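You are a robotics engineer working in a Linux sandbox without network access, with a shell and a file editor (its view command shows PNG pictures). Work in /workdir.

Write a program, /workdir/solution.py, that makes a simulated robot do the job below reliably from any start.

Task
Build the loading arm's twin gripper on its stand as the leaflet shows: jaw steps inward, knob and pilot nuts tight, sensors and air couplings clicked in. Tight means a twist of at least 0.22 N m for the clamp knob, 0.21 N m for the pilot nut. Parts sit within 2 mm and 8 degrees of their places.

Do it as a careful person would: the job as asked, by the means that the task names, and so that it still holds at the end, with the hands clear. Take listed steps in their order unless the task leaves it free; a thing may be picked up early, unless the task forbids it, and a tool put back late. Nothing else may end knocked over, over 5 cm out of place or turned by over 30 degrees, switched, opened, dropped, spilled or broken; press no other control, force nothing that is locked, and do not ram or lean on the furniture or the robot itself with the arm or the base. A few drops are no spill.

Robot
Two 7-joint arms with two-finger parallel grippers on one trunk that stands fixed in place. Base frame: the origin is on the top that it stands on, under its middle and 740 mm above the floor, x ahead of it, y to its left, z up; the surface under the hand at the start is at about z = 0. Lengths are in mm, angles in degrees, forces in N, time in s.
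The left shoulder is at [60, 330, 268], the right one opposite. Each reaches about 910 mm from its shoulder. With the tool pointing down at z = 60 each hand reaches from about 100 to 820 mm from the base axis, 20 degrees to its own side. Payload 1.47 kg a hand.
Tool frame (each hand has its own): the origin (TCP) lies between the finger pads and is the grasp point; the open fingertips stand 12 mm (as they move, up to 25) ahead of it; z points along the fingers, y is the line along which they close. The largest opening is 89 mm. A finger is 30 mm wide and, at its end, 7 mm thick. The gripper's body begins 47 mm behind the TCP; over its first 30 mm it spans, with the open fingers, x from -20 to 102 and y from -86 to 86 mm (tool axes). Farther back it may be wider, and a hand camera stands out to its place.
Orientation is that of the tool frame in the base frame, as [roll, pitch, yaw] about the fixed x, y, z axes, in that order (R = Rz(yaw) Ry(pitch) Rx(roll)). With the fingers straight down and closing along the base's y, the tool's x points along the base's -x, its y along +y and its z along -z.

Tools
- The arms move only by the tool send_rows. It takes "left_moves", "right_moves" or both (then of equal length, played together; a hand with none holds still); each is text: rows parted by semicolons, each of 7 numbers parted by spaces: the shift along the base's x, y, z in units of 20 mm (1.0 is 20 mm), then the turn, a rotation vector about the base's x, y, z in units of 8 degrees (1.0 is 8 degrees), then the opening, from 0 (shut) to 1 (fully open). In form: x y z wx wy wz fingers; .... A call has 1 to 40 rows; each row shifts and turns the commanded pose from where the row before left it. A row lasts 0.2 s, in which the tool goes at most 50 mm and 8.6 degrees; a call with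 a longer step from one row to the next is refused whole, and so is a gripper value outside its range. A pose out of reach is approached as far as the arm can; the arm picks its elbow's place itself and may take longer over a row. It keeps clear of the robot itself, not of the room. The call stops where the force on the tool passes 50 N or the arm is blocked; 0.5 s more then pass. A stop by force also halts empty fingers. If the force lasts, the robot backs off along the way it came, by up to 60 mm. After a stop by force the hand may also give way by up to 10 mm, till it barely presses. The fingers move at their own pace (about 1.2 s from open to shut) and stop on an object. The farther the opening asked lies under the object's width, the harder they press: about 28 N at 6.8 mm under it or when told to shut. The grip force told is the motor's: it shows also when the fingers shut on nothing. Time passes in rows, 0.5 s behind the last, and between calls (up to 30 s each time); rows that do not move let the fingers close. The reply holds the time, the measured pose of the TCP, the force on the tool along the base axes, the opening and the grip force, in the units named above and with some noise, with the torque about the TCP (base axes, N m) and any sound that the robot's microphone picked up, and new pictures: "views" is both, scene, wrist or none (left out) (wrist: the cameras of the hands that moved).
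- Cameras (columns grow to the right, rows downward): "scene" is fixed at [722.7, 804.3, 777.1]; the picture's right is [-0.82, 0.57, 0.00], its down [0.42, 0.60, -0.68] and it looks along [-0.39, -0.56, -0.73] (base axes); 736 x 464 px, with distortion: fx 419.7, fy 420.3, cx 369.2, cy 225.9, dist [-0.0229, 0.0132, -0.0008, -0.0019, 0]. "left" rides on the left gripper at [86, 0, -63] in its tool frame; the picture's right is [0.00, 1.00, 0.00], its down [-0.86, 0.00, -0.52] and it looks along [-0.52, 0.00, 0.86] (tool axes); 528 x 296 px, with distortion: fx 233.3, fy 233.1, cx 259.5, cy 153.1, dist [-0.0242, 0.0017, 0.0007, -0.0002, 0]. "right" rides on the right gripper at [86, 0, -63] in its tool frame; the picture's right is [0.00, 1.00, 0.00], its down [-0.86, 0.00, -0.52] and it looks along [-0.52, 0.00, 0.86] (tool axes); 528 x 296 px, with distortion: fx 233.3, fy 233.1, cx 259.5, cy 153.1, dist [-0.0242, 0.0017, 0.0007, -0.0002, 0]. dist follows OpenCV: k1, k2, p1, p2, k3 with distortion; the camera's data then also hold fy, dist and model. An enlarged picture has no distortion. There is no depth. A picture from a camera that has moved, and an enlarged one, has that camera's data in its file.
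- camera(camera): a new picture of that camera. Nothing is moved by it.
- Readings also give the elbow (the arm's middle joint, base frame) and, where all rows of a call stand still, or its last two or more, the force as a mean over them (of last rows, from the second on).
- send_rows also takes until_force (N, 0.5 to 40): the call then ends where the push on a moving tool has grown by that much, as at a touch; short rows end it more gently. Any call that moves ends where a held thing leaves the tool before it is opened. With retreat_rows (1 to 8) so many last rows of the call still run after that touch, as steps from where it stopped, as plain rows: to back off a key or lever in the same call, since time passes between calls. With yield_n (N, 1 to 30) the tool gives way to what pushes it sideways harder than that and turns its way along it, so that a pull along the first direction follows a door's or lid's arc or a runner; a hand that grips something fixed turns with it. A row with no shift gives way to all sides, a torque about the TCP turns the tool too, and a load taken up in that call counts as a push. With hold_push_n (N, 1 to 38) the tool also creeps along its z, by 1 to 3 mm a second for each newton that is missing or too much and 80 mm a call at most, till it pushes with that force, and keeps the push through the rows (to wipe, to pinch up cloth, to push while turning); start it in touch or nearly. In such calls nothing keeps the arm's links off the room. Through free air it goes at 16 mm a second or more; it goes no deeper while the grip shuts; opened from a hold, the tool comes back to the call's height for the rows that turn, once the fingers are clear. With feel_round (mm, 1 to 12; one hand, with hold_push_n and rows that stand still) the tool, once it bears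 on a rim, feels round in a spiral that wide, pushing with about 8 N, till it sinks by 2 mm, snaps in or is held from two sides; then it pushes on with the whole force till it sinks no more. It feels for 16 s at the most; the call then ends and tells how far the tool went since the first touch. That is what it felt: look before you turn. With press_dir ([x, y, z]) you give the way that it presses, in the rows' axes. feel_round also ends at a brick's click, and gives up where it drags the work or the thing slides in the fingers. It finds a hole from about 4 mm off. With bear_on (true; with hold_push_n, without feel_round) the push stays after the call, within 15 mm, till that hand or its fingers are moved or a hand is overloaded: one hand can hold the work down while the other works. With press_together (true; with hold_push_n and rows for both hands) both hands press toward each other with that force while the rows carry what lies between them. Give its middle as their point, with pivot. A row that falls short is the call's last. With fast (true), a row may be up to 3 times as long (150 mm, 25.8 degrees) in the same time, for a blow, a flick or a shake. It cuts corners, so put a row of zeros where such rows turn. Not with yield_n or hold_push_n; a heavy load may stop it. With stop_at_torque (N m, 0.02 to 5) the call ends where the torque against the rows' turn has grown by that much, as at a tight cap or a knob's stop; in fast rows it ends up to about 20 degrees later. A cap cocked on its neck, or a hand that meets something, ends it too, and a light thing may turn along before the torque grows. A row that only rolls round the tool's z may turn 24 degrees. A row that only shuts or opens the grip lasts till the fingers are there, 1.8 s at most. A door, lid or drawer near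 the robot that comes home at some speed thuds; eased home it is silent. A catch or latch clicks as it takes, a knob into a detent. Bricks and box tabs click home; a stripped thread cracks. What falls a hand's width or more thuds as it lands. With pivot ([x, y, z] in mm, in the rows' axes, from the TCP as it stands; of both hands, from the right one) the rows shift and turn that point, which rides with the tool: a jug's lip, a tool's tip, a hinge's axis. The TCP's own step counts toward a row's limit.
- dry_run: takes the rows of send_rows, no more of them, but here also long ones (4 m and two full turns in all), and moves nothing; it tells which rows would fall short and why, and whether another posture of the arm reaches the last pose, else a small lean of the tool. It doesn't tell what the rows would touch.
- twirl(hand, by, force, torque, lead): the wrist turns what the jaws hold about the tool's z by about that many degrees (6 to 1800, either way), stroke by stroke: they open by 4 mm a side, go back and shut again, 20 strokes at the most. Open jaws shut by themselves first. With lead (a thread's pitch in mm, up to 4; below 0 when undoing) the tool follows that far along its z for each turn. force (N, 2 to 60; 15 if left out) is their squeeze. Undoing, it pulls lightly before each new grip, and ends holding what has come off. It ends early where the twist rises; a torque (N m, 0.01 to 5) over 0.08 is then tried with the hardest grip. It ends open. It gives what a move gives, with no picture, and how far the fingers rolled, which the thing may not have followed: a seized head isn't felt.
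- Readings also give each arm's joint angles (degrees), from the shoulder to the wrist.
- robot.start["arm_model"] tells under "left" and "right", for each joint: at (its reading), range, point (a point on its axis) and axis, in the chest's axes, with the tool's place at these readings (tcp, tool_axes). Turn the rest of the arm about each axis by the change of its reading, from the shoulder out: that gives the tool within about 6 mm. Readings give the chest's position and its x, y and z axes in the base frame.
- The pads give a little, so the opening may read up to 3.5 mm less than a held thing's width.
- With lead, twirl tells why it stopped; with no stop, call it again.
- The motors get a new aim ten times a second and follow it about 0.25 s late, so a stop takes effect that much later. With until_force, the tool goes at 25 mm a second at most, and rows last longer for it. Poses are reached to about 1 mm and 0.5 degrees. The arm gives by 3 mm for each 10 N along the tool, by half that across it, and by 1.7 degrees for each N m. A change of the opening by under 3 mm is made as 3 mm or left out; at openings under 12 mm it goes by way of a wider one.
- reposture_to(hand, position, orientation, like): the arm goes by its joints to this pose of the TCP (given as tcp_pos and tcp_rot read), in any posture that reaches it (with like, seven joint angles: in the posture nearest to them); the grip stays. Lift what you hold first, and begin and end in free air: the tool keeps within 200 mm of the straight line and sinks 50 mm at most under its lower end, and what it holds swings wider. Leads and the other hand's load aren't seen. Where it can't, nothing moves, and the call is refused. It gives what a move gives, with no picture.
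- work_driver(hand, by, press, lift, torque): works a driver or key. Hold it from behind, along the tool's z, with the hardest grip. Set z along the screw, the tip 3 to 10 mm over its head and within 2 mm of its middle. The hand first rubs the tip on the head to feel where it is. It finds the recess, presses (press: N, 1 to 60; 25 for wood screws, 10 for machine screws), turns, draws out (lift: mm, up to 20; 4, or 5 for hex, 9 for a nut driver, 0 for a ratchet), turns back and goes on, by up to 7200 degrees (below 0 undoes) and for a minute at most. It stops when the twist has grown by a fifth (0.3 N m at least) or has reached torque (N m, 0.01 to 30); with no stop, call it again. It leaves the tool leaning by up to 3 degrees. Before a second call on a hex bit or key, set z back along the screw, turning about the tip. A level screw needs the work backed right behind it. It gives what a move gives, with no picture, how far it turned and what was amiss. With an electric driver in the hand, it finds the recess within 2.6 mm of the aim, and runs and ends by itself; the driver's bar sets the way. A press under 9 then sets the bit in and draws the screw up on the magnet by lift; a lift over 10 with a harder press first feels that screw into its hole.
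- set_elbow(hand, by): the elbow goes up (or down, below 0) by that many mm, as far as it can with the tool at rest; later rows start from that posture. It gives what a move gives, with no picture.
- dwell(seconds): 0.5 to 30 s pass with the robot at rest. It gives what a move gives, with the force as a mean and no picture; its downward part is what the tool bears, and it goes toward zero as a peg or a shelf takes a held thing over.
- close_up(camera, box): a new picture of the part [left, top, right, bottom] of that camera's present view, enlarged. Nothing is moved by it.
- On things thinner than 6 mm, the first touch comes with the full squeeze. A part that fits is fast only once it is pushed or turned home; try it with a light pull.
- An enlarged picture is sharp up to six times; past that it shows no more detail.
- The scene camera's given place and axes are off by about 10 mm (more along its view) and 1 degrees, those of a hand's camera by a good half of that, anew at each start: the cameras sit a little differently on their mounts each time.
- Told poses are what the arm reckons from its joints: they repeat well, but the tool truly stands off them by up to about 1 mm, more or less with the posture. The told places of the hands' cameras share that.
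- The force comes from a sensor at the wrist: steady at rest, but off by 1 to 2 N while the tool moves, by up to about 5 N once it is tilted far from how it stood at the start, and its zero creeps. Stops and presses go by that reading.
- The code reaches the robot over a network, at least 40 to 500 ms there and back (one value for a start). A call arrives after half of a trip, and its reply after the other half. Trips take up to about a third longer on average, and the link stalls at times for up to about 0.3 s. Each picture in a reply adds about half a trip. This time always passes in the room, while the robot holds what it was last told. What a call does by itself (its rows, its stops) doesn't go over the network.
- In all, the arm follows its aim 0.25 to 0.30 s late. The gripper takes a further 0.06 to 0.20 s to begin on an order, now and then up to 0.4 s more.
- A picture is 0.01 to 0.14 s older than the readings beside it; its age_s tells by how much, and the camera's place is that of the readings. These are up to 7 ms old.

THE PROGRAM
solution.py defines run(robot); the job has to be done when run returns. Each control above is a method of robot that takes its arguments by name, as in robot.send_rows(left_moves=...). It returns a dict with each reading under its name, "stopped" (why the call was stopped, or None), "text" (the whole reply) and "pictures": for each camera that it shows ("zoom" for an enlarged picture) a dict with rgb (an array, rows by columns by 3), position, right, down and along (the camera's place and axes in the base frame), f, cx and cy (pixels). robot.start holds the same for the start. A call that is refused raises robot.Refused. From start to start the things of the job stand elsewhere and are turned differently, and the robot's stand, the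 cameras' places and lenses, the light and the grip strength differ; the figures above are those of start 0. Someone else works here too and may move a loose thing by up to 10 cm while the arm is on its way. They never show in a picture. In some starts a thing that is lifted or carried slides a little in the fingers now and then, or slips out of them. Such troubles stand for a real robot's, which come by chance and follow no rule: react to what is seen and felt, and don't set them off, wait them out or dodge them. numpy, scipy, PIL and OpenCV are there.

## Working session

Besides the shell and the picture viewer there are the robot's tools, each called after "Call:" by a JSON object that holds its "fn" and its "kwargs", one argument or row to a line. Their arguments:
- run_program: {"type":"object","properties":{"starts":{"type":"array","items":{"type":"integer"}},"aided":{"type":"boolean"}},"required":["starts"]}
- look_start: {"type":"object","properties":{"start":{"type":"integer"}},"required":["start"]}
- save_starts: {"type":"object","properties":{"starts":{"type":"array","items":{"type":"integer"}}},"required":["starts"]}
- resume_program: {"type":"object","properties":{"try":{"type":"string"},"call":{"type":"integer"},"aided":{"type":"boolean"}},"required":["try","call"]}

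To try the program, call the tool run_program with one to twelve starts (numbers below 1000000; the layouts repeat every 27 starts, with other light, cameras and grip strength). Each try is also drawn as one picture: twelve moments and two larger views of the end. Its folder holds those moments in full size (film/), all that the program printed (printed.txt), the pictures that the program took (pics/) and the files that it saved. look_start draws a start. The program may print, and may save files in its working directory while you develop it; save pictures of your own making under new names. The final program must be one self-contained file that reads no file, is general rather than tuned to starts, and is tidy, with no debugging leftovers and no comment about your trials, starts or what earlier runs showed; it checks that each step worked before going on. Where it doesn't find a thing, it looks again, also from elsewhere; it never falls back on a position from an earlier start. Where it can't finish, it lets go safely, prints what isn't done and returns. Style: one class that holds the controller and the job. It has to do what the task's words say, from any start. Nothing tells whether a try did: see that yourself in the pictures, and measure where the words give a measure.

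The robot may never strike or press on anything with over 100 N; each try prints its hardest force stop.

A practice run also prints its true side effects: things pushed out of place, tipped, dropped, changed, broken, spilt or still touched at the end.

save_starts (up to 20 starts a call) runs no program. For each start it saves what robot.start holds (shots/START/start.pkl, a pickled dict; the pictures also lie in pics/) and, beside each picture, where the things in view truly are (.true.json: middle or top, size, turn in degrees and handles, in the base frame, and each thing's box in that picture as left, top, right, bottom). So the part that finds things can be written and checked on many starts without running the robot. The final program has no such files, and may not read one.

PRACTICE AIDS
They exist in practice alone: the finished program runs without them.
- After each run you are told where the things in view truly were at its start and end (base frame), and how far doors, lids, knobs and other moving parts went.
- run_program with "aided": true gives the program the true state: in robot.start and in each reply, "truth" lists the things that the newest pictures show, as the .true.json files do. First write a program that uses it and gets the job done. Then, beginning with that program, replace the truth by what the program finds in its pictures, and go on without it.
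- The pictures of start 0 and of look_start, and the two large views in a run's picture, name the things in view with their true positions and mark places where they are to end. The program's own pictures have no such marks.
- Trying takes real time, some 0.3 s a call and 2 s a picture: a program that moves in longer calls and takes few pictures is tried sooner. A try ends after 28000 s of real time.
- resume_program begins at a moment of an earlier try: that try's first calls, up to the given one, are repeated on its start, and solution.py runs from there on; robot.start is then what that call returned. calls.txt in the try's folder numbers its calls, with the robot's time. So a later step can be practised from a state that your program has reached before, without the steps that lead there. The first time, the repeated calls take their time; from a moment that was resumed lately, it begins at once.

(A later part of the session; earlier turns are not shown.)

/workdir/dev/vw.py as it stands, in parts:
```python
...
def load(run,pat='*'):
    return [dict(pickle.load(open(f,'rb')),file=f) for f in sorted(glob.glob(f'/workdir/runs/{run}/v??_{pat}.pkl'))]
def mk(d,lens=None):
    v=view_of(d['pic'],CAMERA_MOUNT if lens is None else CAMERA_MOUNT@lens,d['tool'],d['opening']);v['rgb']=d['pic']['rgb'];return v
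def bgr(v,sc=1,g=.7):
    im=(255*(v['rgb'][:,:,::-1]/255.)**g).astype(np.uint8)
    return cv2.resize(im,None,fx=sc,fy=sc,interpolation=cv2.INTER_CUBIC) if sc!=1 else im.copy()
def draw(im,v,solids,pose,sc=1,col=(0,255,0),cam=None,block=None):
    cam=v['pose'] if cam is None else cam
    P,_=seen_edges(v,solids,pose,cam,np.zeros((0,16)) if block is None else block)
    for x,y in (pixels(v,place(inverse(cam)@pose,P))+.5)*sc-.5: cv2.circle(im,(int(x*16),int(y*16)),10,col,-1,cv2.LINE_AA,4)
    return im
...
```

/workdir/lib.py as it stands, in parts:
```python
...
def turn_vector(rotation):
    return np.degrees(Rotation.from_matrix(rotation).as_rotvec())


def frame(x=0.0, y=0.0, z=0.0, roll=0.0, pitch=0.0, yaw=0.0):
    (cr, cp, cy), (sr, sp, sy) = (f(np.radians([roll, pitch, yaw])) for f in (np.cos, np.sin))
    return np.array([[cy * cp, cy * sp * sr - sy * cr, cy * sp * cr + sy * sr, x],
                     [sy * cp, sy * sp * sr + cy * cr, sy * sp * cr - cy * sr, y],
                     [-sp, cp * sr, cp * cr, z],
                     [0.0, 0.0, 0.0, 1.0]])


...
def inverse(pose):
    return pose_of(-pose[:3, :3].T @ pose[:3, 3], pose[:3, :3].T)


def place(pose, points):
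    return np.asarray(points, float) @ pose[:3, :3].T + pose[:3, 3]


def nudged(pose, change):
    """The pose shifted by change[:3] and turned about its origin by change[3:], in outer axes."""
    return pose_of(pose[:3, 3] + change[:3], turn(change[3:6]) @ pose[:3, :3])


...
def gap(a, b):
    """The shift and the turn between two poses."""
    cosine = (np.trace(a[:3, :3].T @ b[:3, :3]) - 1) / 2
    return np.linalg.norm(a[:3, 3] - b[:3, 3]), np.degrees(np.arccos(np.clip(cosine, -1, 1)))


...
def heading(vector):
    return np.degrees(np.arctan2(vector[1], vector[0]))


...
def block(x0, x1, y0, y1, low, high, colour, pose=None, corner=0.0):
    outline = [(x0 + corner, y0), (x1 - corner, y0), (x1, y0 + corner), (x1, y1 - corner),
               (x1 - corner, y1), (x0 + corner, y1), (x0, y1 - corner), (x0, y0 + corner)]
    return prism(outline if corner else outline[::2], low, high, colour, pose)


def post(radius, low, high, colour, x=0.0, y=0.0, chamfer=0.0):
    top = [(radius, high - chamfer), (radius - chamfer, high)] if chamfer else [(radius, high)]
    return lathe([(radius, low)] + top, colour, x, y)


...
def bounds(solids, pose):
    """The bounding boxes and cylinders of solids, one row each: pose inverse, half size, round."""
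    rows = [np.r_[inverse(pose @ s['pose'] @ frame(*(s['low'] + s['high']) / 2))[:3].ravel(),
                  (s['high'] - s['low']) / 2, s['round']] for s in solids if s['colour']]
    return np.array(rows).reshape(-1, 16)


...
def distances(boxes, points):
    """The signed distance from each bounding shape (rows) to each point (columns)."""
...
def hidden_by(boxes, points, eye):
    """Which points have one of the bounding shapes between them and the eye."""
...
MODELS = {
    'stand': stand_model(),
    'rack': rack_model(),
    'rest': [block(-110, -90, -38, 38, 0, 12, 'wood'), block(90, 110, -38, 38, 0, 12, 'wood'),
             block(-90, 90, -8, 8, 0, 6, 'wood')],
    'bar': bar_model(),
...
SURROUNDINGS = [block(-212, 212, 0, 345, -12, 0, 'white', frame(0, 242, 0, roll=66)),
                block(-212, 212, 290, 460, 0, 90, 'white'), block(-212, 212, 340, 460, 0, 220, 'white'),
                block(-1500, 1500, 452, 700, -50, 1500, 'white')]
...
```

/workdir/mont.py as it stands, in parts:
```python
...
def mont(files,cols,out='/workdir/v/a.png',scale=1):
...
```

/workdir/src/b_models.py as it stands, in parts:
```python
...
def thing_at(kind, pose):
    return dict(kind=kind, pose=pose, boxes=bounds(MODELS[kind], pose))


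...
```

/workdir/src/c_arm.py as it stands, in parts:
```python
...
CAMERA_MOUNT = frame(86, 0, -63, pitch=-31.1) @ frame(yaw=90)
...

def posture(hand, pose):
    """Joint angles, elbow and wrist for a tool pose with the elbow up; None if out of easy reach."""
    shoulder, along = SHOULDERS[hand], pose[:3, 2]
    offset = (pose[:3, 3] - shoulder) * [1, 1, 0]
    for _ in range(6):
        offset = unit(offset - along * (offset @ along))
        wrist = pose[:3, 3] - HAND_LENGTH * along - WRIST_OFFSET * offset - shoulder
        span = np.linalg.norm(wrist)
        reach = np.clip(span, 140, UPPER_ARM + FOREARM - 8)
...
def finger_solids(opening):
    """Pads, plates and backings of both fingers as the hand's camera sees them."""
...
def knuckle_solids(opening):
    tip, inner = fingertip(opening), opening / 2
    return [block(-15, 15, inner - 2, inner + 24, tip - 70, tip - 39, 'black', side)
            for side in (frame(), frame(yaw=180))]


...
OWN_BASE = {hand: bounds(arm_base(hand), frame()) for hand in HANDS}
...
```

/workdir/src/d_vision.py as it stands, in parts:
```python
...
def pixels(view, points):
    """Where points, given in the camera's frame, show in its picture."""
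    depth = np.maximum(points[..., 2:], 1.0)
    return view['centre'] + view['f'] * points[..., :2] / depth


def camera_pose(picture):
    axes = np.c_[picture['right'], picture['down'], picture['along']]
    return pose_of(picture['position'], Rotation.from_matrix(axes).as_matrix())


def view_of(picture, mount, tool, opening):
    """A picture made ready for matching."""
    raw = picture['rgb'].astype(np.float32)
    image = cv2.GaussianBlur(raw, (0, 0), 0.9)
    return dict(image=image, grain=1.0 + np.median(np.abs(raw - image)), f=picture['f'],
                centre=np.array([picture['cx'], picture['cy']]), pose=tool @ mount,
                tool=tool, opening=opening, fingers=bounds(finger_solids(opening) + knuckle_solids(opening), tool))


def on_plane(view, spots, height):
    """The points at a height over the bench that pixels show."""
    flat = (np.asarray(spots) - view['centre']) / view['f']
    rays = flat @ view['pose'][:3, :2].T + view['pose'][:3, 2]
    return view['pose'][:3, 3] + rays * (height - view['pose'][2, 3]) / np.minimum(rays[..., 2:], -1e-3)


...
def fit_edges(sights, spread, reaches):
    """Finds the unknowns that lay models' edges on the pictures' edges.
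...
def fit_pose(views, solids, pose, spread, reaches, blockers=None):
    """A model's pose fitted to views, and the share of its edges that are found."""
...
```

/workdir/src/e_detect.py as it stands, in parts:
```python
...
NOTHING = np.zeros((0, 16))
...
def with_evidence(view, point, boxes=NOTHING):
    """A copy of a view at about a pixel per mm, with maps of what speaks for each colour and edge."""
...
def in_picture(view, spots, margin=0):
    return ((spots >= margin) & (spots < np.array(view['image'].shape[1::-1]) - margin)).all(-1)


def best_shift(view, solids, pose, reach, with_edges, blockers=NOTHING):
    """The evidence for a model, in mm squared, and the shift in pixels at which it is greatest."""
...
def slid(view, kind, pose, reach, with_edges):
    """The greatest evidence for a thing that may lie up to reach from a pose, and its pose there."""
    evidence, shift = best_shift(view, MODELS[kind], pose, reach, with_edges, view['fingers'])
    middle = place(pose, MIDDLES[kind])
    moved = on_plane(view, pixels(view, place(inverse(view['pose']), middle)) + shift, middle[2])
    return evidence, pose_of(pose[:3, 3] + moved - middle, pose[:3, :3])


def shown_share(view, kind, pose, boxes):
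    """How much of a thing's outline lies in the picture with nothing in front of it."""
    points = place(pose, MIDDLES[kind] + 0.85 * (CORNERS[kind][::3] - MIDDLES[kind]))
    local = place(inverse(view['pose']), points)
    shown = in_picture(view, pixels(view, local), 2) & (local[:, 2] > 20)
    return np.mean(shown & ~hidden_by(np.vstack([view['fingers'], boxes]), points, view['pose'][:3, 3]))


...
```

View /workdir/v/a.png

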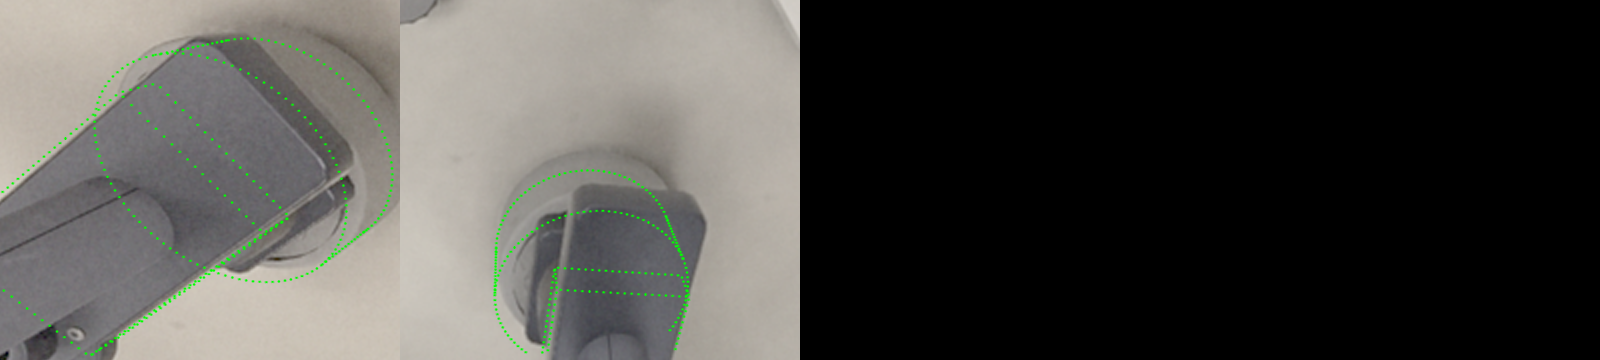

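```bash
cd /workdir; rm src/f_plan.py; python3 - <<'E'
s=open('/workdir/src/c_arm.py').read()
a=s.index("MAST = ");b=s.index("def posture")
s=s[:a]+"""TRUNK = [post(52, 0, 70, 'grey', -3), block(-250, 64, -32, 32, 65, 140, 'black'),
         block(-400, -40, -40, 40, 100, 500, 'black')]


"""+s[b:]
open('/workdir/src/c_arm.py','w').write(s)
s=open('/workdir/src/d_vision.py').read()
a=s.index("def view_of");b=s.index("def on_plane")
s=s[:a]+'''def view_of(picture, pose, fingers):
    """A picture made ready for matching, with its camera's pose and the shapes in front of it."""
    raw = picture['rgb'].astype(np.float32)
    image = cv2.GaussianBlur(raw, (0, 0), 0.9)
    return dict(image=image, grain=1.0 + np.median(np.abs(raw - image)), f=picture['f'],
                centre=np.array([picture['cx'], picture['cy']]), pose=pose, fingers=fingers)


'''+s[b:]
open('/workdir/src/d_vision.py','w').write(s)
s=open('/workdir/dev/vw.py').read()
s=s.replace("v=view_of(d['pic'],CAMERA_MOUNT if lens is None else CAMERA_MOUNT@lens,d['tool'],d['opening']);","v=view_of(d['pic'],d['tool']@(d.get('mount',CAMERA_MOUNT) if lens is None else CAMERA_MOUNT@lens),bounds(finger_solids(d['opening'])+knuckle_solids(d['opening']),d['tool']));v.update(tool=d['tool'],opening=d['opening']);")
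open('/workdir/dev/vw.py','w').write(s)
s=open('/workdir/dev/det.py').read().replace('MAST','TRUNK');open('/workdir/dev/det.py','w').write(s)
s=open('/workdir/src/e_detect.py').read()
s+='''def rough_pose(views, kind, colour, boxes=NOTHING):
    """Where a big thing's footprint covers the most of its colour in plan, and the share that it covers."""
    cell, solids = 5.0, [solid for solid in MODELS[kind] if solid['colour'] == colour]
    x, y = np.meshgrid(np.arange(-100, 1000, cell), np.arange(-800, 800, cell), indexing='ij')
    plan = np.stack([x, y, np.full(x.shape, solids[0]['high'][2])], -1)
    total, count = np.zeros(x.shape, np.float32), np.zeros(x.shape, np.float32)
    for view in views:
        local = place(inverse(view['pose']), plan)
        spots = np.float32(pixels(view, local))
        hue = cv2.remap(np.float32(view['hues'][colour]), spots[..., 0], spots[..., 1], cv2.INTER_LINEAR)
        shown = in_picture(view, spots) & (local[..., 2] > 20)
        marked = shown & (hue > 0.2)
        shown[marked] = ~hidden_by(np.vstack([boxes, view['fingers']]), plan[marked], view['pose'][:3, 3])
        total, count = total + hue * shown, count + shown
    steps = np.arange(-38, 39) * cell
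    patch = np.stack([*np.meshgrid(steps, steps, indexing='ij'), np.full((77, 77), 3.0)], -1).reshape(-1, 3)
    best = 0.0, None
    for yaw in np.arange(-180, 0, 3.0):
        away = distances(bounds(solids, frame(yaw=yaw)), patch).min(0).reshape(77, 77)
        mask = np.float32((away <= 0) - 0.6 * ((away > 4) & (away < 24))) / (away <= 0).sum()
        score = cv2.filter2D(total / np.maximum(count, 1), -1, np.float32(mask), borderType=cv2.BORDER_CONSTANT)
        i, j = np.unravel_index(score.argmax(), score.shape)
        if score[i, j] > best[0]:
            best = score[i, j], frame(x[i, j], y[i, j], yaw=yaw)
    return best[1], best[0]


def big_thing(views, kind, poses, reach, boxes=NOTHING):
    """A big thing fitted to the views that show most of it, from the best of some rough poses; or None."""
    shares = [shown_share(view, kind, poses[0], boxes) for view in views]
    views = [views[i] for i in np.argsort(shares)[::-1][:3] if shares[i] > 0.45]
    if not views:
        return None
    free = [4, 4, 4, 8, 2, 3] if kind == 'bar' else [4, 4, 0, 0, 0, 3]
    if kind == 'bar':
        free[3:5] = [8, 8]
    found = []
    for _, pose in sorted((slid(views[0], kind, pose, reach, True) for pose in poses), key=lambda e: -e[0])[:3]:
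        pose, edges = fit_pose([view['full'] for view in views], MODELS[kind], pose, free,
                               [4, 3, 3, 2, 2, 1.5, 1, 1], boxes)
        evidence = sum(best_shift(view, MODELS[kind], pose, 0, True, view['fingers'])[0] for view in views)
        found.append(dict(thing_at(kind, pose), edges=edges, evidence=evidence))
    best = max(found, key=lambda thing: thing['evidence'])
    return best if best['edges'] > 0.3 and best['evidence'] > 0 else None


def lies_about(kind, pose):
    """The poses to try for a big thing whose footprint is roughly known."""
    lies = [(12, 0), (0, 0), (9.5, 18), (9.5, -18)] if kind == 'bar' else [(0, 0)]
    return [pose @ frame(yaw=flip + turned) @ frame(z=height, roll=roll)
            for flip in (0, 180) for turned in (0, -2.5, 2.5) for height, roll in lies]


def rough_mount(view):
    """The place of a hand's camera on the tool, from where the open fingers show in its picture."""
    view, best = with_evidence(view, view['tool'][:3, 3]), (-np.inf, None)
    for depth in range(-21, 22, 3):
        mount = CAMERA_MOUNT @ frame(z=depth)
        evidence, shift = best_shift(dict(view, pose=view['tool'] @ mount), finger_solids(view['opening']),
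                                     view['tool'], 24, True)
        if evidence > best[0]:
            best = evidence, mount @ frame(*(-shift * inverse(mount)[2, 3] / view['f']))
    return best[1]


def calibrated(mount, finger_views, stand_views, stand):
    """A camera's mount and the stand's pose fitted together, and the least share of edges found."""
    def camera(view, change):
        return view['tool'] @ mount @ nudged(frame(), change[:6])

    sights = [(view, finger_solids(view['opening']), NOTHING, lambda c, view=view: (view['tool'], camera(view, c)))
              for view in finger_views]
    sights += [(view, MODELS['stand'], view['fingers'], lambda c, view=view: (nudged(stand, c[6:]), camera(view, c)))
               for view in stand_views]
    change, shares = fit_edges(sights, [4, 4, 4, 0.6, 0.6, 0.6, 5, 5, 0.4, 0, 0, 2], [3, 2.5, 2, 1.5, 1.5, 1, 1, 0.7])
    return mount @ nudged(frame(), change[:6]), nudged(stand, change[6:]), shares.min()


'''
s=s.replace("""    free = [4, 4, 4, 8, 2, 3] if kind == 'bar' else [4, 4, 0, 0, 0, 3]
    if kind == 'bar':
        free[3:5] = [8, 8]
""","""    free = [4, 4, 4, 8, 8, 3] if kind == 'bar' else [4, 4, 0, 0, 0, 3]
""")
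open('/workdir/src/e_detect.py','w').write(s)
s=open('/workdir/src/m_controller.py').read().replace('MAST','TRUNK');open('/workdir/src/m_controller.py','w').write(s)
E
./py build.py; cat > t.py <<'E'
from vw import *
from mont import mont
import time
for n in range(20):
    p=pickle.load(open(f'shots/{n}/start.pkl','rb'))['pictures']['scene'];t0=time.time()
    v=with_evidence(view_of(p,camera_pose(p),NOTHING),np.zeros(3));S,sc=rough_pose([v],'stand','green');print(n,S[:2,3],heading(S[:,0]).round(),round(float(sc),2),end=' | ')
print(time.time()-t0)
ims=[]
for run in('007_start0','007_start1','007_start4','007_start8'):
    L,S=pickle.load(open(f'runs/{run}/cal2.pk','rb'));F=[mk(d) for d in load(run,'fing')];t0=time.time()
    print(run,'true',L[:3,3],turn_vector(L[:3,:3]))
    for f in F[:3]:
        m=rough_mount(f);m2,_,sh=calibrated(m,[f],[],S);M=inverse(CAMERA_MOUNT)@m2;print('  ',(inverse(CAMERA_MOUNT)@m)[:3,3],M[:3,3],turn_vector(M[:3,:3]),round(sh,2))
    print('  t',time.time()-t0)
    fixed=np.vstack([bounds(TRUNK,frame()),*OWN_BASE.values(),bounds(SURROUNDINGS+MODELS['stand'],S)])
    V=[mk(d,L) for d in load(run,'cal')+load(run,'sur')];V=[with_evidence(v,on_plane(v,(264,148),0),fixed) for v in V]
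    for kind,col in(('bar','blue'),('rack','white'),('rest','wood')):
        t0=time.time();P,sc=rough_pose(V,kind,col,fixed);t1=time.time();th=big_thing(V,kind,lies_about(kind,P),14,fixed)
        print('  ',kind,round(float(sc),2),P[:2,3],round(t1-t0,1),round(time.time()-t1,1),th and ((inverse(S)@th['pose'])[:3,3],Rotation.from_matrix((inverse(S)@th['pose'])[:3,:3]).as_euler('xyz',degrees=True),round(th['edges'],2),round(th['evidence'])))
        if th and kind!='bar' and run[-1] in '48':
            v=max(V,key=lambda v:shown_share(v,kind,th['pose'],fixed)*(v['f']/gap(v['pose'],th['pose'])[0])**.3)['full'];ims.append(draw(bgr(v,1.5),v,MODELS[kind],th['pose'],1.5))
        if th: fixed=np.vstack([fixed,th['boxes']])
mont(ims,2)
E
./py t.py
```

```text
0 [375. 215.] -135.0 0.81 | 1 [ 380. -185.] -45.0 0.8 | 2 [360. 245.] -135.0 0.82 | 3 [ 340. -275.] -45.0 0.79 | 4 [355. 205.] -135.0 0.82 | 5 [365. 260.] -135.0 0.81 | 6 [350. 280.] -135.0 0.81 | 7 [ 345. -280.] -45.0 0.81 | 8 [340. 260.] -135.0 0.79 | 9 [355. 210.] -135.0 0.81 | 10 [375. 215.] -135.0 0.79 | 11 [335. 195.] -135.0 0.8 | 12 [390. 260.] -135.0 0.8 | 13 [370. 185.] -135.0 0.79 | 14 [ 395. -285.] -45.0 0.78 | 15 [ 385. -255.] -45.0 0.79 | 16 [400. 230.] -135.0 0.81 | 17 [360. 260.] -135.0 0.81 | 18 [375. 260.] -135.0 0.79 | 19 [315. 190.] -138.0 0.71 | 0.3023984432220459
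007_start0 true [-5.  -0.2 -2.6] [-0.04 -0.19  0.15]
   [ 5.68 -8.52  0.  ] [ 5.42 -8.19 -0.23] [ 0.2  -0.03 -0.44] 0.69
   [-5.85  0.   -3.  ] [-5.09  0.27 -2.6 ] [ 0.08 -0.14  0.16] 0.62
   [-5.85  0.   -3.  ] [-5.29  0.35 -2.58] [ 0.12 -0.08  0.1 ] 0.66
  t 0.5210375785827637
   bar 0.86 [445. 115.] 0.2 1.0 (array([  1.06, 109.91,  12.33]), array([ -0.08,   0.21, 177.85]), np.float64(0.72), 75567)
   rack 0.74 [225. -80.] 0.2 0.1 (array([300.62,  95.48,   0.35]), array([-0.  ,  0.  ,  0.03]), np.float64(0.64), 14746)
   rest 0.16 [480.  85.] 0.2 0.1 None
007_start1 true [-1.29  1.46 13.9 ] [0.44 0.12 0.56]
   [4.82 4.13 3.  ] [5.04 5.07 3.7 ] [0.08 0.35 0.2 ] 0.67
   [-1.2  1.2 15. ] [-0.73  0.94 13.93] [-0.03 -0.18  0.39] 0.69
   [-1.2  1.2 15. ] [-1.39  1.26 13.98] [0.07 0.1  0.38] 0.7
  t 0.5380651950836182
   bar 0.89 [470. -95.] 0.2 1.0 (array([  0.04, 140.49,  11.52]), array([ 0.02, -0.01,  0.06]), np.float64(0.78), 76216)
   rack 0.79 [ 650. -345.] 0.2 0.1 (array([300.49,  95.49,  -0.51]), array([ 0.  , -0.  ,  0.09]), np.float64(0.73), 19812)
   rest 0.06 [ 440. -130.] 0.2 0.1 None
007_start4 true [-2.72  3.02  4.17] [0.1  0.2  0.27]
   [-0.75  5.27 -6.  ] [-0.99  4.51 -6.45] [-0.07 -0.22 -0.7 ] 0.66
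   [-2.06  2.75  3.  ] [-2.78  3.34  4.24] [0.05 0.2  0.25] 0.68
   [-2.06  2.75  3.  ] [-2.78  3.46  4.24] [0.1  0.22 0.24] 0.7
  t 0.5391778945922852
   bar 0.8 [525.  90.] 0.2 1.1 (array([-36.3 , 185.65,   9.09]), array([-17.32,   0.18,   0.61]), np.float64(0.81), 56562)
   rack 0.71 [220. -80.] 0.2 0.1 (array([299.83,  95.41,   0.04]), array([-0.  ,  0.  ,  0.06]), np.float64(0.79), 16187)
   rest 0.71 [465. 105.] 0.2 0.1 (array([ -0.32, 139.54,   0.04]), array([   0.  ,   -0.  , -179.72]), np.float64(0.72), 18687)
007_start8 true [-0.42  8.02 -2.31] [ 0.14  0.   -0.68]
   [4.13 1.38 3.  ] [4.09 2.1  2.61] [-0.07  0.12 -0.05] 0.66
   [ 0.  12.4 -9. ] [ 0.16 11.92 -8.9 ] [ 0.05 -0.23 -0.41] 0.36
   [ 0.    8.78 -3.  ] [-0.02  8.09 -2.22] [ 0.16 -0.15 -0.54] 0.63
  t 0.5153515338897705
   bar 0.8 [450. 210.] 0.2 1.0 (array([-68.57,  98.95,  10.82]), array([-20.59,   0.05, 179.65]), np.float64(0.77), 60905)
   rack 0.4 [  40. -285.] 0.2 0.1 None
   rest 0.49 [430. 135.] 0.2 0.1 (array([  0.2 , 140.38,   0.06]), array([-0.  ,  0.  , -0.19]), np.float64(0.66), 14293)
```

```bash
cd /workdir && wc -l src/*.py dev/*.py && cat build.py && cat src/a_geometry.py src/b_models.py
```

```text
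  225 src/a_geometry.py
  120 src/b_models.py
  173 src/c_arm.py
  107 src/d_vision.py
  287 src/e_detect.py
  126 src/m_controller.py
   34 dev/det.py
  121 dev/eng.py
   21 dev/fake.py
   50 dev/h_survey.py
   19 dev/vw.py
   61 dev/x0.py
 1344 total
import sys,glob
src=''.join(open(f).read() for f in sorted(glob.glob('/workdir/src/*.py')))
for f in sys.argv[1:]: src+='\n\n'+open(f).read()
open('/workdir/solution.py','w').write(src)
open('/workdir/lib.py','w').write(src)
compile(src,'solution.py','exec')
"""Builds the twin gripper on its stand, in the order of the leaflet.

Things are found by matching solid models against the hand cameras' pictures. Every move is
checked against a model of the bench, and every step is checked by feel and by sight.
Lengths are in mm and angles in degrees; a pose is a 4 x 4 matrix.
"""
import functools
import itertools

import cv2
import numpy as np
from scipy.spatial.transform import Rotation

# ---------------------------------------------------------------- poses

UP = np.array([0.0, 0.0, 1.0])


def turn(vector):
    return cv2.Rodrigues(np.radians(np.asarray(vector, float)))[0]


def turn_vector(rotation):
    return np.degrees(Rotation.from_matrix(rotation).as_rotvec())


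def frame(x=0.0, y=0.0, z=0.0, roll=0.0, pitch=0.0, yaw=0.0):
    (cr, cp, cy), (sr, sp, sy) = (f(np.radians([roll, pitch, yaw])) for f in (np.cos, np.sin))
    return np.array([[cy * cp, cy * sp * sr - sy * cr, cy * sp * cr + sy * sr, x],
                     [sy * cp, sy * sp * sr + cy * cr, sy * sp * cr - cy * sr, y],
                     [-sp, cp * sr, cp * cr, z],
                     [0.0, 0.0, 0.0, 1.0]])


def pose_of(position, rotation):
    pose = np.eye(4)
    pose[:3, :3], pose[:3, 3] = rotation, position
    return pose


def inverse(pose):
    return pose_of(-pose[:3, :3].T @ pose[:3, 3], pose[:3, :3].T)


def place(pose, points):
    return np.asarray(points, float) @ pose[:3, :3].T + pose[:3, 3]


def nudged(pose, change):
    """The pose shifted by change[:3] and turned about its origin by change[3:], in outer axes."""
    return pose_of(pose[:3, 3] + change[:3], turn(change[3:6]) @ pose[:3, :3])


def raised(pose, height):
    return pose_of(pose[:3, 3] + height * UP, pose[:3, :3])


def gap(a, b):
    """The shift and the turn between two poses."""
    cosine = (np.trace(a[:3, :3].T @ b[:3, :3]) - 1) / 2
    return np.linalg.norm(a[:3, 3] - b[:3, 3]), np.degrees(np.arccos(np.clip(cosine, -1, 1)))


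def tilt(pose):
    return np.degrees(np.arccos(np.clip(pose[2, 2], -1, 1)))


def heading(vector):
    return np.degrees(np.arctan2(vector[1], vector[0]))


def wrapped(angle):
    return (angle + 180) % 360 - 180


def unit(vector):
    return vector / (np.linalg.norm(vector, axis=-1, keepdims=True) + 1e-12)


def blend(start, end, share):
    return nudged(start, share * np.r_[end[:3, 3] - start[:3, 3], turn_vector(end[:3, :3] @ start[:3, :3].T)])


def line(start, end, stride=40.0, swing=8.0):
    """Poses on the straight way from start (left out) to end."""
    shift, angle = gap(start, end)
    count = max(1, int(np.ceil(max(shift / stride, angle / swing))))
    return [blend(start, end, (i + 1) / count) for i in range(count)]


# ---------------------------------------------------------------- solids

def lathe(profile, colour, x=0.0, y=0.0, pose=None):
    """A turned solid given by (radius, height) pairs; without a colour it is a hole."""
    profile = np.array(profile, float)
    radius, low, high = profile[:, 0].max(), profile[0, 1], profile[-1, 1]
    ring = np.exp(1j * np.linspace(0, 2 * np.pi, 16, endpoint=False))
    corners = [(r * c.real, r * c.imag, z) for r, z in profile for c in ring]
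    return dict(round=True, shape=profile, colour=colour, corners=np.array(corners),
                pose=frame(x, y) if pose is None else pose,
                low=np.array([-radius, -radius, low]), high=np.array([radius, radius, high]))


def prism(outline, low, high, colour, pose=None):
    """A solid raised from a convex, anticlockwise outline."""
    outline = np.array(outline, float)
    corners = np.array([(x, y, z) for z in (low, high) for x, y in outline])
    return dict(round=False, shape=outline, colour=colour, corners=corners,
                pose=frame() if pose is None else pose, low=corners.min(0), high=corners.max(0))


def block(x0, x1, y0, y1, low, high, colour, pose=None, corner=0.0):
    outline = [(x0 + corner, y0), (x1 - corner, y0), (x1, y0 + corner), (x1, y1 - corner),
               (x1 - corner, y1), (x0 + corner, y1), (x0, y1 - corner), (x0, y0 + corner)]
    return prism(outline if corner else outline[::2], low, high, colour, pose)


def post(radius, low, high, colour, x=0.0, y=0.0, chamfer=0.0):
    top = [(radius, high - chamfer), (radius - chamfer, high)] if chamfer else [(radius, high)]
    return lathe([(radius, low)] + top, colour, x, y)


def hole(radius, low, high, x=0.0, y=0.0, chamfer=0.7):
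    return post(radius, low, high, None, x, y) if not chamfer else lathe(
        [(radius, low), (radius, high - chamfer), (radius + chamfer, high)], None, x, y)


def bounds(solids, pose):
    """The bounding boxes and cylinders of solids, one row each: pose inverse, half size, round."""
    rows = [np.r_[inverse(pose @ s['pose'] @ frame(*(s['low'] + s['high']) / 2))[:3].ravel(),
                  (s['high'] - s['low']) / 2, s['round']] for s in solids if s['colour']]
    return np.array(rows).reshape(-1, 16)


def in_bounds_axes(boxes, points):
    maps = boxes[:, :12].reshape(-1, 3, 4)
    return points @ maps[:, :, :3].transpose(0, 2, 1) + maps[:, None, :, 3]


def distances(boxes, points):
    """The signed distance from each bounding shape (rows) to each point (columns)."""
    local = np.abs(in_bounds_axes(boxes, points))
    rounds = boxes[:, 15] > 0
    local[rounds, :, 0] = np.hypot(local[rounds, :, 0], local[rounds, :, 1])
    local[rounds, :, 1] = -1e3
    local -= boxes[:, None, 12:15]
    return np.linalg.norm(np.maximum(local, 0), axis=2) + np.minimum(local.max(2), 0)


def hidden_by(boxes, points, eye):
    """Which points have one of the bounding shapes between them and the eye."""
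    if not len(boxes) or not len(points):
        return np.zeros(len(points), bool)
    start = in_bounds_axes(boxes, points)
    way = in_bounds_axes(boxes, eye[None]) - start + 1e-9
    half = boxes[:, None, 12:15]
    ends = np.stack([(-half - start) / way, (half - start) / way])
    enter, leave = ends.min(0).max(2), ends.max(0).min(2)
    a, b = (way[..., :2] ** 2).sum(2), (start[..., :2] * way[..., :2]).sum(2)
    root = np.sqrt(np.maximum(b * b - a * ((start[..., :2] ** 2).sum(2) - half[..., 0] ** 2), 0))
    rounds = boxes[:, 15:] > 0
    enter = np.where(rounds, np.maximum(enter, (-b - root) / a), enter)
    leave = np.where(rounds, np.minimum(leave, (-b + root) / a), leave)
    return (np.minimum(leave, 1) - np.maximum(enter, 0) > 0.006).any(0)


def within(solids, points, skin=0.15):
    """Which points lie in the material of a model; holes count after the solids before them."""
    full = np.zeros(len(points), bool)
    for solid in solids:
        margin = skin if solid['colour'] else -skin
        local = place(inverse(solid['pose']), points)
        near = np.flatnonzero(((local > solid['low'] + margin)
                               & (local < solid['high'] - margin)).all(1))
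        local, shape = local[near], solid['shape']
        if solid['round']:
            hit = np.hypot(*local[:, :2].T) < np.interp(local[:, 2], *shape.T[::-1]) - margin
        else:
            inward = unit(np.roll(shape, -1, 0) - shape)[:, ::-1] * [-1, 1]
            hit = (local[:, :2] @ inward.T - (shape * inward).sum(1) > margin).all(1)
        full[near[hit]] = bool(solid['colour'])
    return full


def edge_points(solids, eye, spacing):
    """Points on the edges and outlines of a model that the eye sees, and their directions."""
    points, directions = [], []
    for solid in solids:
        shape, lines, arcs = solid['shape'], [], []
        if solid['round']:
            x, y, z = place(inverse(solid['pose']), eye)
            for radius, height in shape:
                count = max(10, int(2 * np.pi * radius / spacing))
                ring = np.exp(2j * np.pi * np.arange(count) / count)
                arcs.append(np.c_[radius * ring.real, radius * ring.imag, np.full(count, height),
                                  -ring.imag, ring.real, np.zeros(count)])
            for (r0, z0), (r1, z1) in zip(shape, shape[1:]):
                cosine = (r0 + (r1 - r0) * (z - z0) / (z1 - z0)) / (np.hypot(x, y) + 1e-9)
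                if solid['colour'] and abs(cosine) < 1:
                    for angle in np.arctan2(y, x) + np.arccos(cosine) * np.array([1, -1]):
                        c, s = np.cos(angle), np.sin(angle)
                        lines.append((r0 * c, r0 * s, z0, r1 * c, r1 * s, z1))
        else:
            low, high = solid['low'][2], solid['high'][2]
            sides = unit(np.roll(shape, -1, 0) - shape)
            for a, b, bend in zip(shape, np.roll(shape, -1, 0), (sides * np.roll(sides, 1, 0)).sum(1)):
                lines += [(*a, low, *b, low), (*a, high, *b, high)] + [(*a, low, *a, high)] * int(bend < 0.8)
        if lines:
            start, way = np.hsplit(np.array(lines), 2)
            way = way - start
            counts = np.round(np.linalg.norm(way, axis=1) / spacing).astype(int)
            index = np.repeat(np.arange(len(lines)), counts)
            share = (np.arange(len(index)) - (np.cumsum(counts) - counts)[index] + 0.5) / counts[index]
            arcs.append(np.c_[start[index] + share[:, None] * way[index], unit(way[index])])
        found = np.vstack(arcs)
        points.append(place(solid['pose'], found[:, :3]))
        directions.append(found[:, 3:] @ solid['pose'][:3, :3].T)
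    points, directions = np.vstack(points), np.vstack(directions)
    for steps in (np.array([0.4, 0.9, 1.6, 2.6]), np.r_[4:20:2.0, 20:64:4.0]):
        rays = points[:, None] + steps[:, None] * unit(eye - points)[:, None]
        seen = ~within(solids, rays.reshape(-1, 3)).reshape(-1, len(steps)).any(1)
        points, directions = points[seen], directions[seen]
    return points, directions


# ---------------------------------------------------------------- the things of the job

BAR_SEAT = 28.0             # heights over the bench, on the stand
BAR_TOP = 40.0
RODS = (-85.0, 85.0)
SLOTS = (90.0, 210.0, 330.0)
SOCKET_X, SOCKET_Y = 146.0, 15.0
RACK_TOP = 15.5
RACK_HOLES = {'sensor': (-60.0, -20.0), 'coupling': (20.0, 60.0)}


def polar(radius, angle):
    return radius * np.cos(np.radians(angle)), radius * np.sin(np.radians(angle))


def stand_model():
    solids = [block(-149.6, 149.6, -47.7, 47.7, 0, 10, 'green'), post(30, 10, 27.4, 'blue'),
              post(4, 28, 56, 'grey', chamfer=1), block(-120.3, -29.9, -45.8, -34.4, 10, 10.1, 'white'),
              post(4, 28, 39, 'grey', -36, chamfer=1), post(3, 28, 39, 'grey', 36, chamfer=1)]
    for side in (frame(), frame(yaw=180)):
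        solids += [block(29, 140, -8, 8, 10, 27.7, 'green', side),
                   block(106.2, 129.8, -23.8, 23.8, 10, 27.7, 'green', side)]
    return solids


def bar_model():
    solids = [block(-161.8, 161.8, -28.9, 28.9, 0, 11.9, 'blue', corner=5),
              hole(4.3, 0, 11.9), hole(4.2, 0, 11.9, -36), hole(3.2, 0, 11.9, 36)]
    for rod in RODS:
        solids.append(post(4, 11.9, 85.8, 'grey', rod, chamfer=1))
        solids += [post(2.7, 11.9, 17.4, 'grey', rod + x, y, 0.8) for x, y in (polar(20, a) for a in SLOTS)]
    for x in (-SOCKET_X, SOCKET_X):
        solids += [post(9.6, 11.9, 12, 'yellow', x, SOCKET_Y), hole(5.25, 0, 12, x, SOCKET_Y),
                   post(9.6, 11.9, 12, 'white', x, -SOCKET_Y), hole(3.75, 0, 12, x, -SOCKET_Y)]
    return solids


def body_model():
    solids = [lathe([(29, 0), (29, 12), (29, 25.4)], 'grey')]
    land = [polar(29, a) for a in np.linspace(-47, 47, 14)] + [polar(13.2, 30.5), polar(13.2, -30.5)]
    for angle in SLOTS:
        solids += [prism(land, 25.4, 35.6, 'grey', frame(yaw=angle + 60)),
                   block(27.5, 34, -5.8, 5.8, 17.6, 25.4, 'grey', frame(yaw=angle)),
                   post(2.45, 25.4, 33.6, 'grey', *polar(18.55, angle), 0.8)]
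    return solids + [hole(11, 12, 25.4, chamfer=0), hole(4.4, 0, 12)]


def rack_model():
    holes = [hole(radius, 3, RACK_TOP, x, chamfer=0.5)
             for kind, radius in (('sensor', 5.2), ('coupling', 3.65)) for x in RACK_HOLES[kind]]
    return [block(-85, 85, -18, 18, 0, RACK_TOP, 'white', corner=4)] + holes


MODELS = {
    'stand': stand_model(),
    'rack': rack_model(),
    'rest': [block(-110, -90, -38, 38, 0, 12, 'wood'), block(90, 110, -38, 38, 0, 12, 'wood'),
             block(-90, 90, -8, 8, 0, 6, 'wood')],
    'bar': bar_model(),
    'knob': [post(10, 0, 10, 'black'), post(17.6, 10, 32, 'black', chamfer=1), hole(4.3, 0, 32, chamfer=1.2)],
    'body': body_model(),
    'piston': [lathe([(9.8, 0), (10.4, 0.6), (10.4, 21.6), (9.8, 22.2)], 'yellow'),
               post(7.9, 22.2, 44.9, 'yellow', chamfer=0.7), hole(4.4, 0, 44.9)],
    'jaw': [block(-13, 12.9, -5.9, 5.9, 0, 9.6, 'black'), block(0.2, 12.9, -5.9, 5.9, 9.6, 17.8, 'black'),
            block(7.4, 12.9, -5.9, 5.9, 17.8, 28.8, 'black'), hole(2.75, 0, 9.6, -6.6, chamfer=0.6)],
    'cover': [post(24, 0, 4.6, 'red', chamfer=0.75), post(13, 4.6, 23.8, 'red', chamfer=0.75),
              hole(8.3, 0, 23.8)],
    'nut': [lathe([(12.4, 0), (13.7, 1.5), (13.7, 20.3), (12.4, 21.8)], 'grey'), hole(4.3, 0, 21.8, chamfer=1.5)],
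    'coupling': [lathe([(2.7, 0), (3.4, 0.8), (3.4, 10)], 'yellow'), post(8, 10, 15, 'yellow'),
                 post(6.5, 15, 34, 'white'), post(7, 34, 38, 'blue', chamfer=0.8)],
    'sensor': [lathe([(4.1, 0), (4.9, 0.8), (4.9, 9.9)], 'grey'), post(8, 9.9, 13.9, 'grey'),
               post(6.5, 13.9, 35.9, 'yellow'), post(6.5, 35.9, 43.7, 'black', chamfer=1.5)],
}

# How many of each loose part there are, and the ways (roll, pitch) in which it can lie, the usual one first.
COUNTS = {'knob': 1, 'body': 2, 'piston': 2, 'jaw': 6, 'cover': 2, 'nut': 2, 'coupling': 2, 'sensor': 2}
RESTING = {
    'knob': [(0, 0), (0, 180), (0, 90)],
    'body': [(0, 0), (0, 180), (90, 0)],
    'piston': [(0, 0), (0, 90), (0, 180)],
    'jaw': [(0, 0), (90, 0), (-90, 0), (0, 90), (0, -136.7)],
    'cover': [(0, 0), (0, 180), (0, 120)],
    'nut': [(0, 0), (0, 90)],
    'coupling': [(0, 93.5), (0, 180)],
    'sensor': [(0, 93), (0, 180)],
}
CORNERS = {kind: np.vstack([place(solid['pose'], solid['corners']) for solid in solids if solid['colour']])
           for kind, solids in MODELS.items()}
MIDDLES = {kind: np.array([0, 0, corners[:, 2].max() / 2]) for kind, corners in CORNERS.items()}


def rested(kind, rotation, spot):
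    """The pose of a thing with that rotation whose middle is over a spot, and which touches the spot's level."""
    middle = rotation @ MIDDLES[kind]
    return pose_of([spot[0] - middle[0], spot[1] - middle[1], spot[2] - (CORNERS[kind] @ rotation[2]).min()], rotation)


@functools.lru_cache(maxsize=None)
def attitudes(kind):
    """The rotations in which a loose part is sought."""
    rotations = []
    for roll, pitch in RESTING[kind]:
        period = 360 if kind == 'jaw' or (roll + pitch) % 180 else 120 if kind == 'body' else 1
        rotations += [frame(0, 0, 0, roll, pitch, yaw)[:3, :3] for yaw in range(0, period, 15)]
    return rotations


def thing_at(kind, pose):
    return dict(kind=kind, pose=pose, boxes=bounds(MODELS[kind], pose))


def lies_as_usual(kind, pose):
    return frame(0, 0, 0, *RESTING[kind][0])[2, :3] @ pose[2, :3] > 0.95


# The leaflet on its easel and the wall behind it, in the stand's frame.
SURROUNDINGS = [block(-212, 212, 0, 345, -12, 0, 'white', frame(0, 242, 0, roll=66)),
                block(-212, 212, 290, 460, 0, 90, 'white'), block(-212, 212, 340, 460, 0, 220, 'white'),
                block(-1500, 1500, 452, 700, -50, 1500, 'white')]
```

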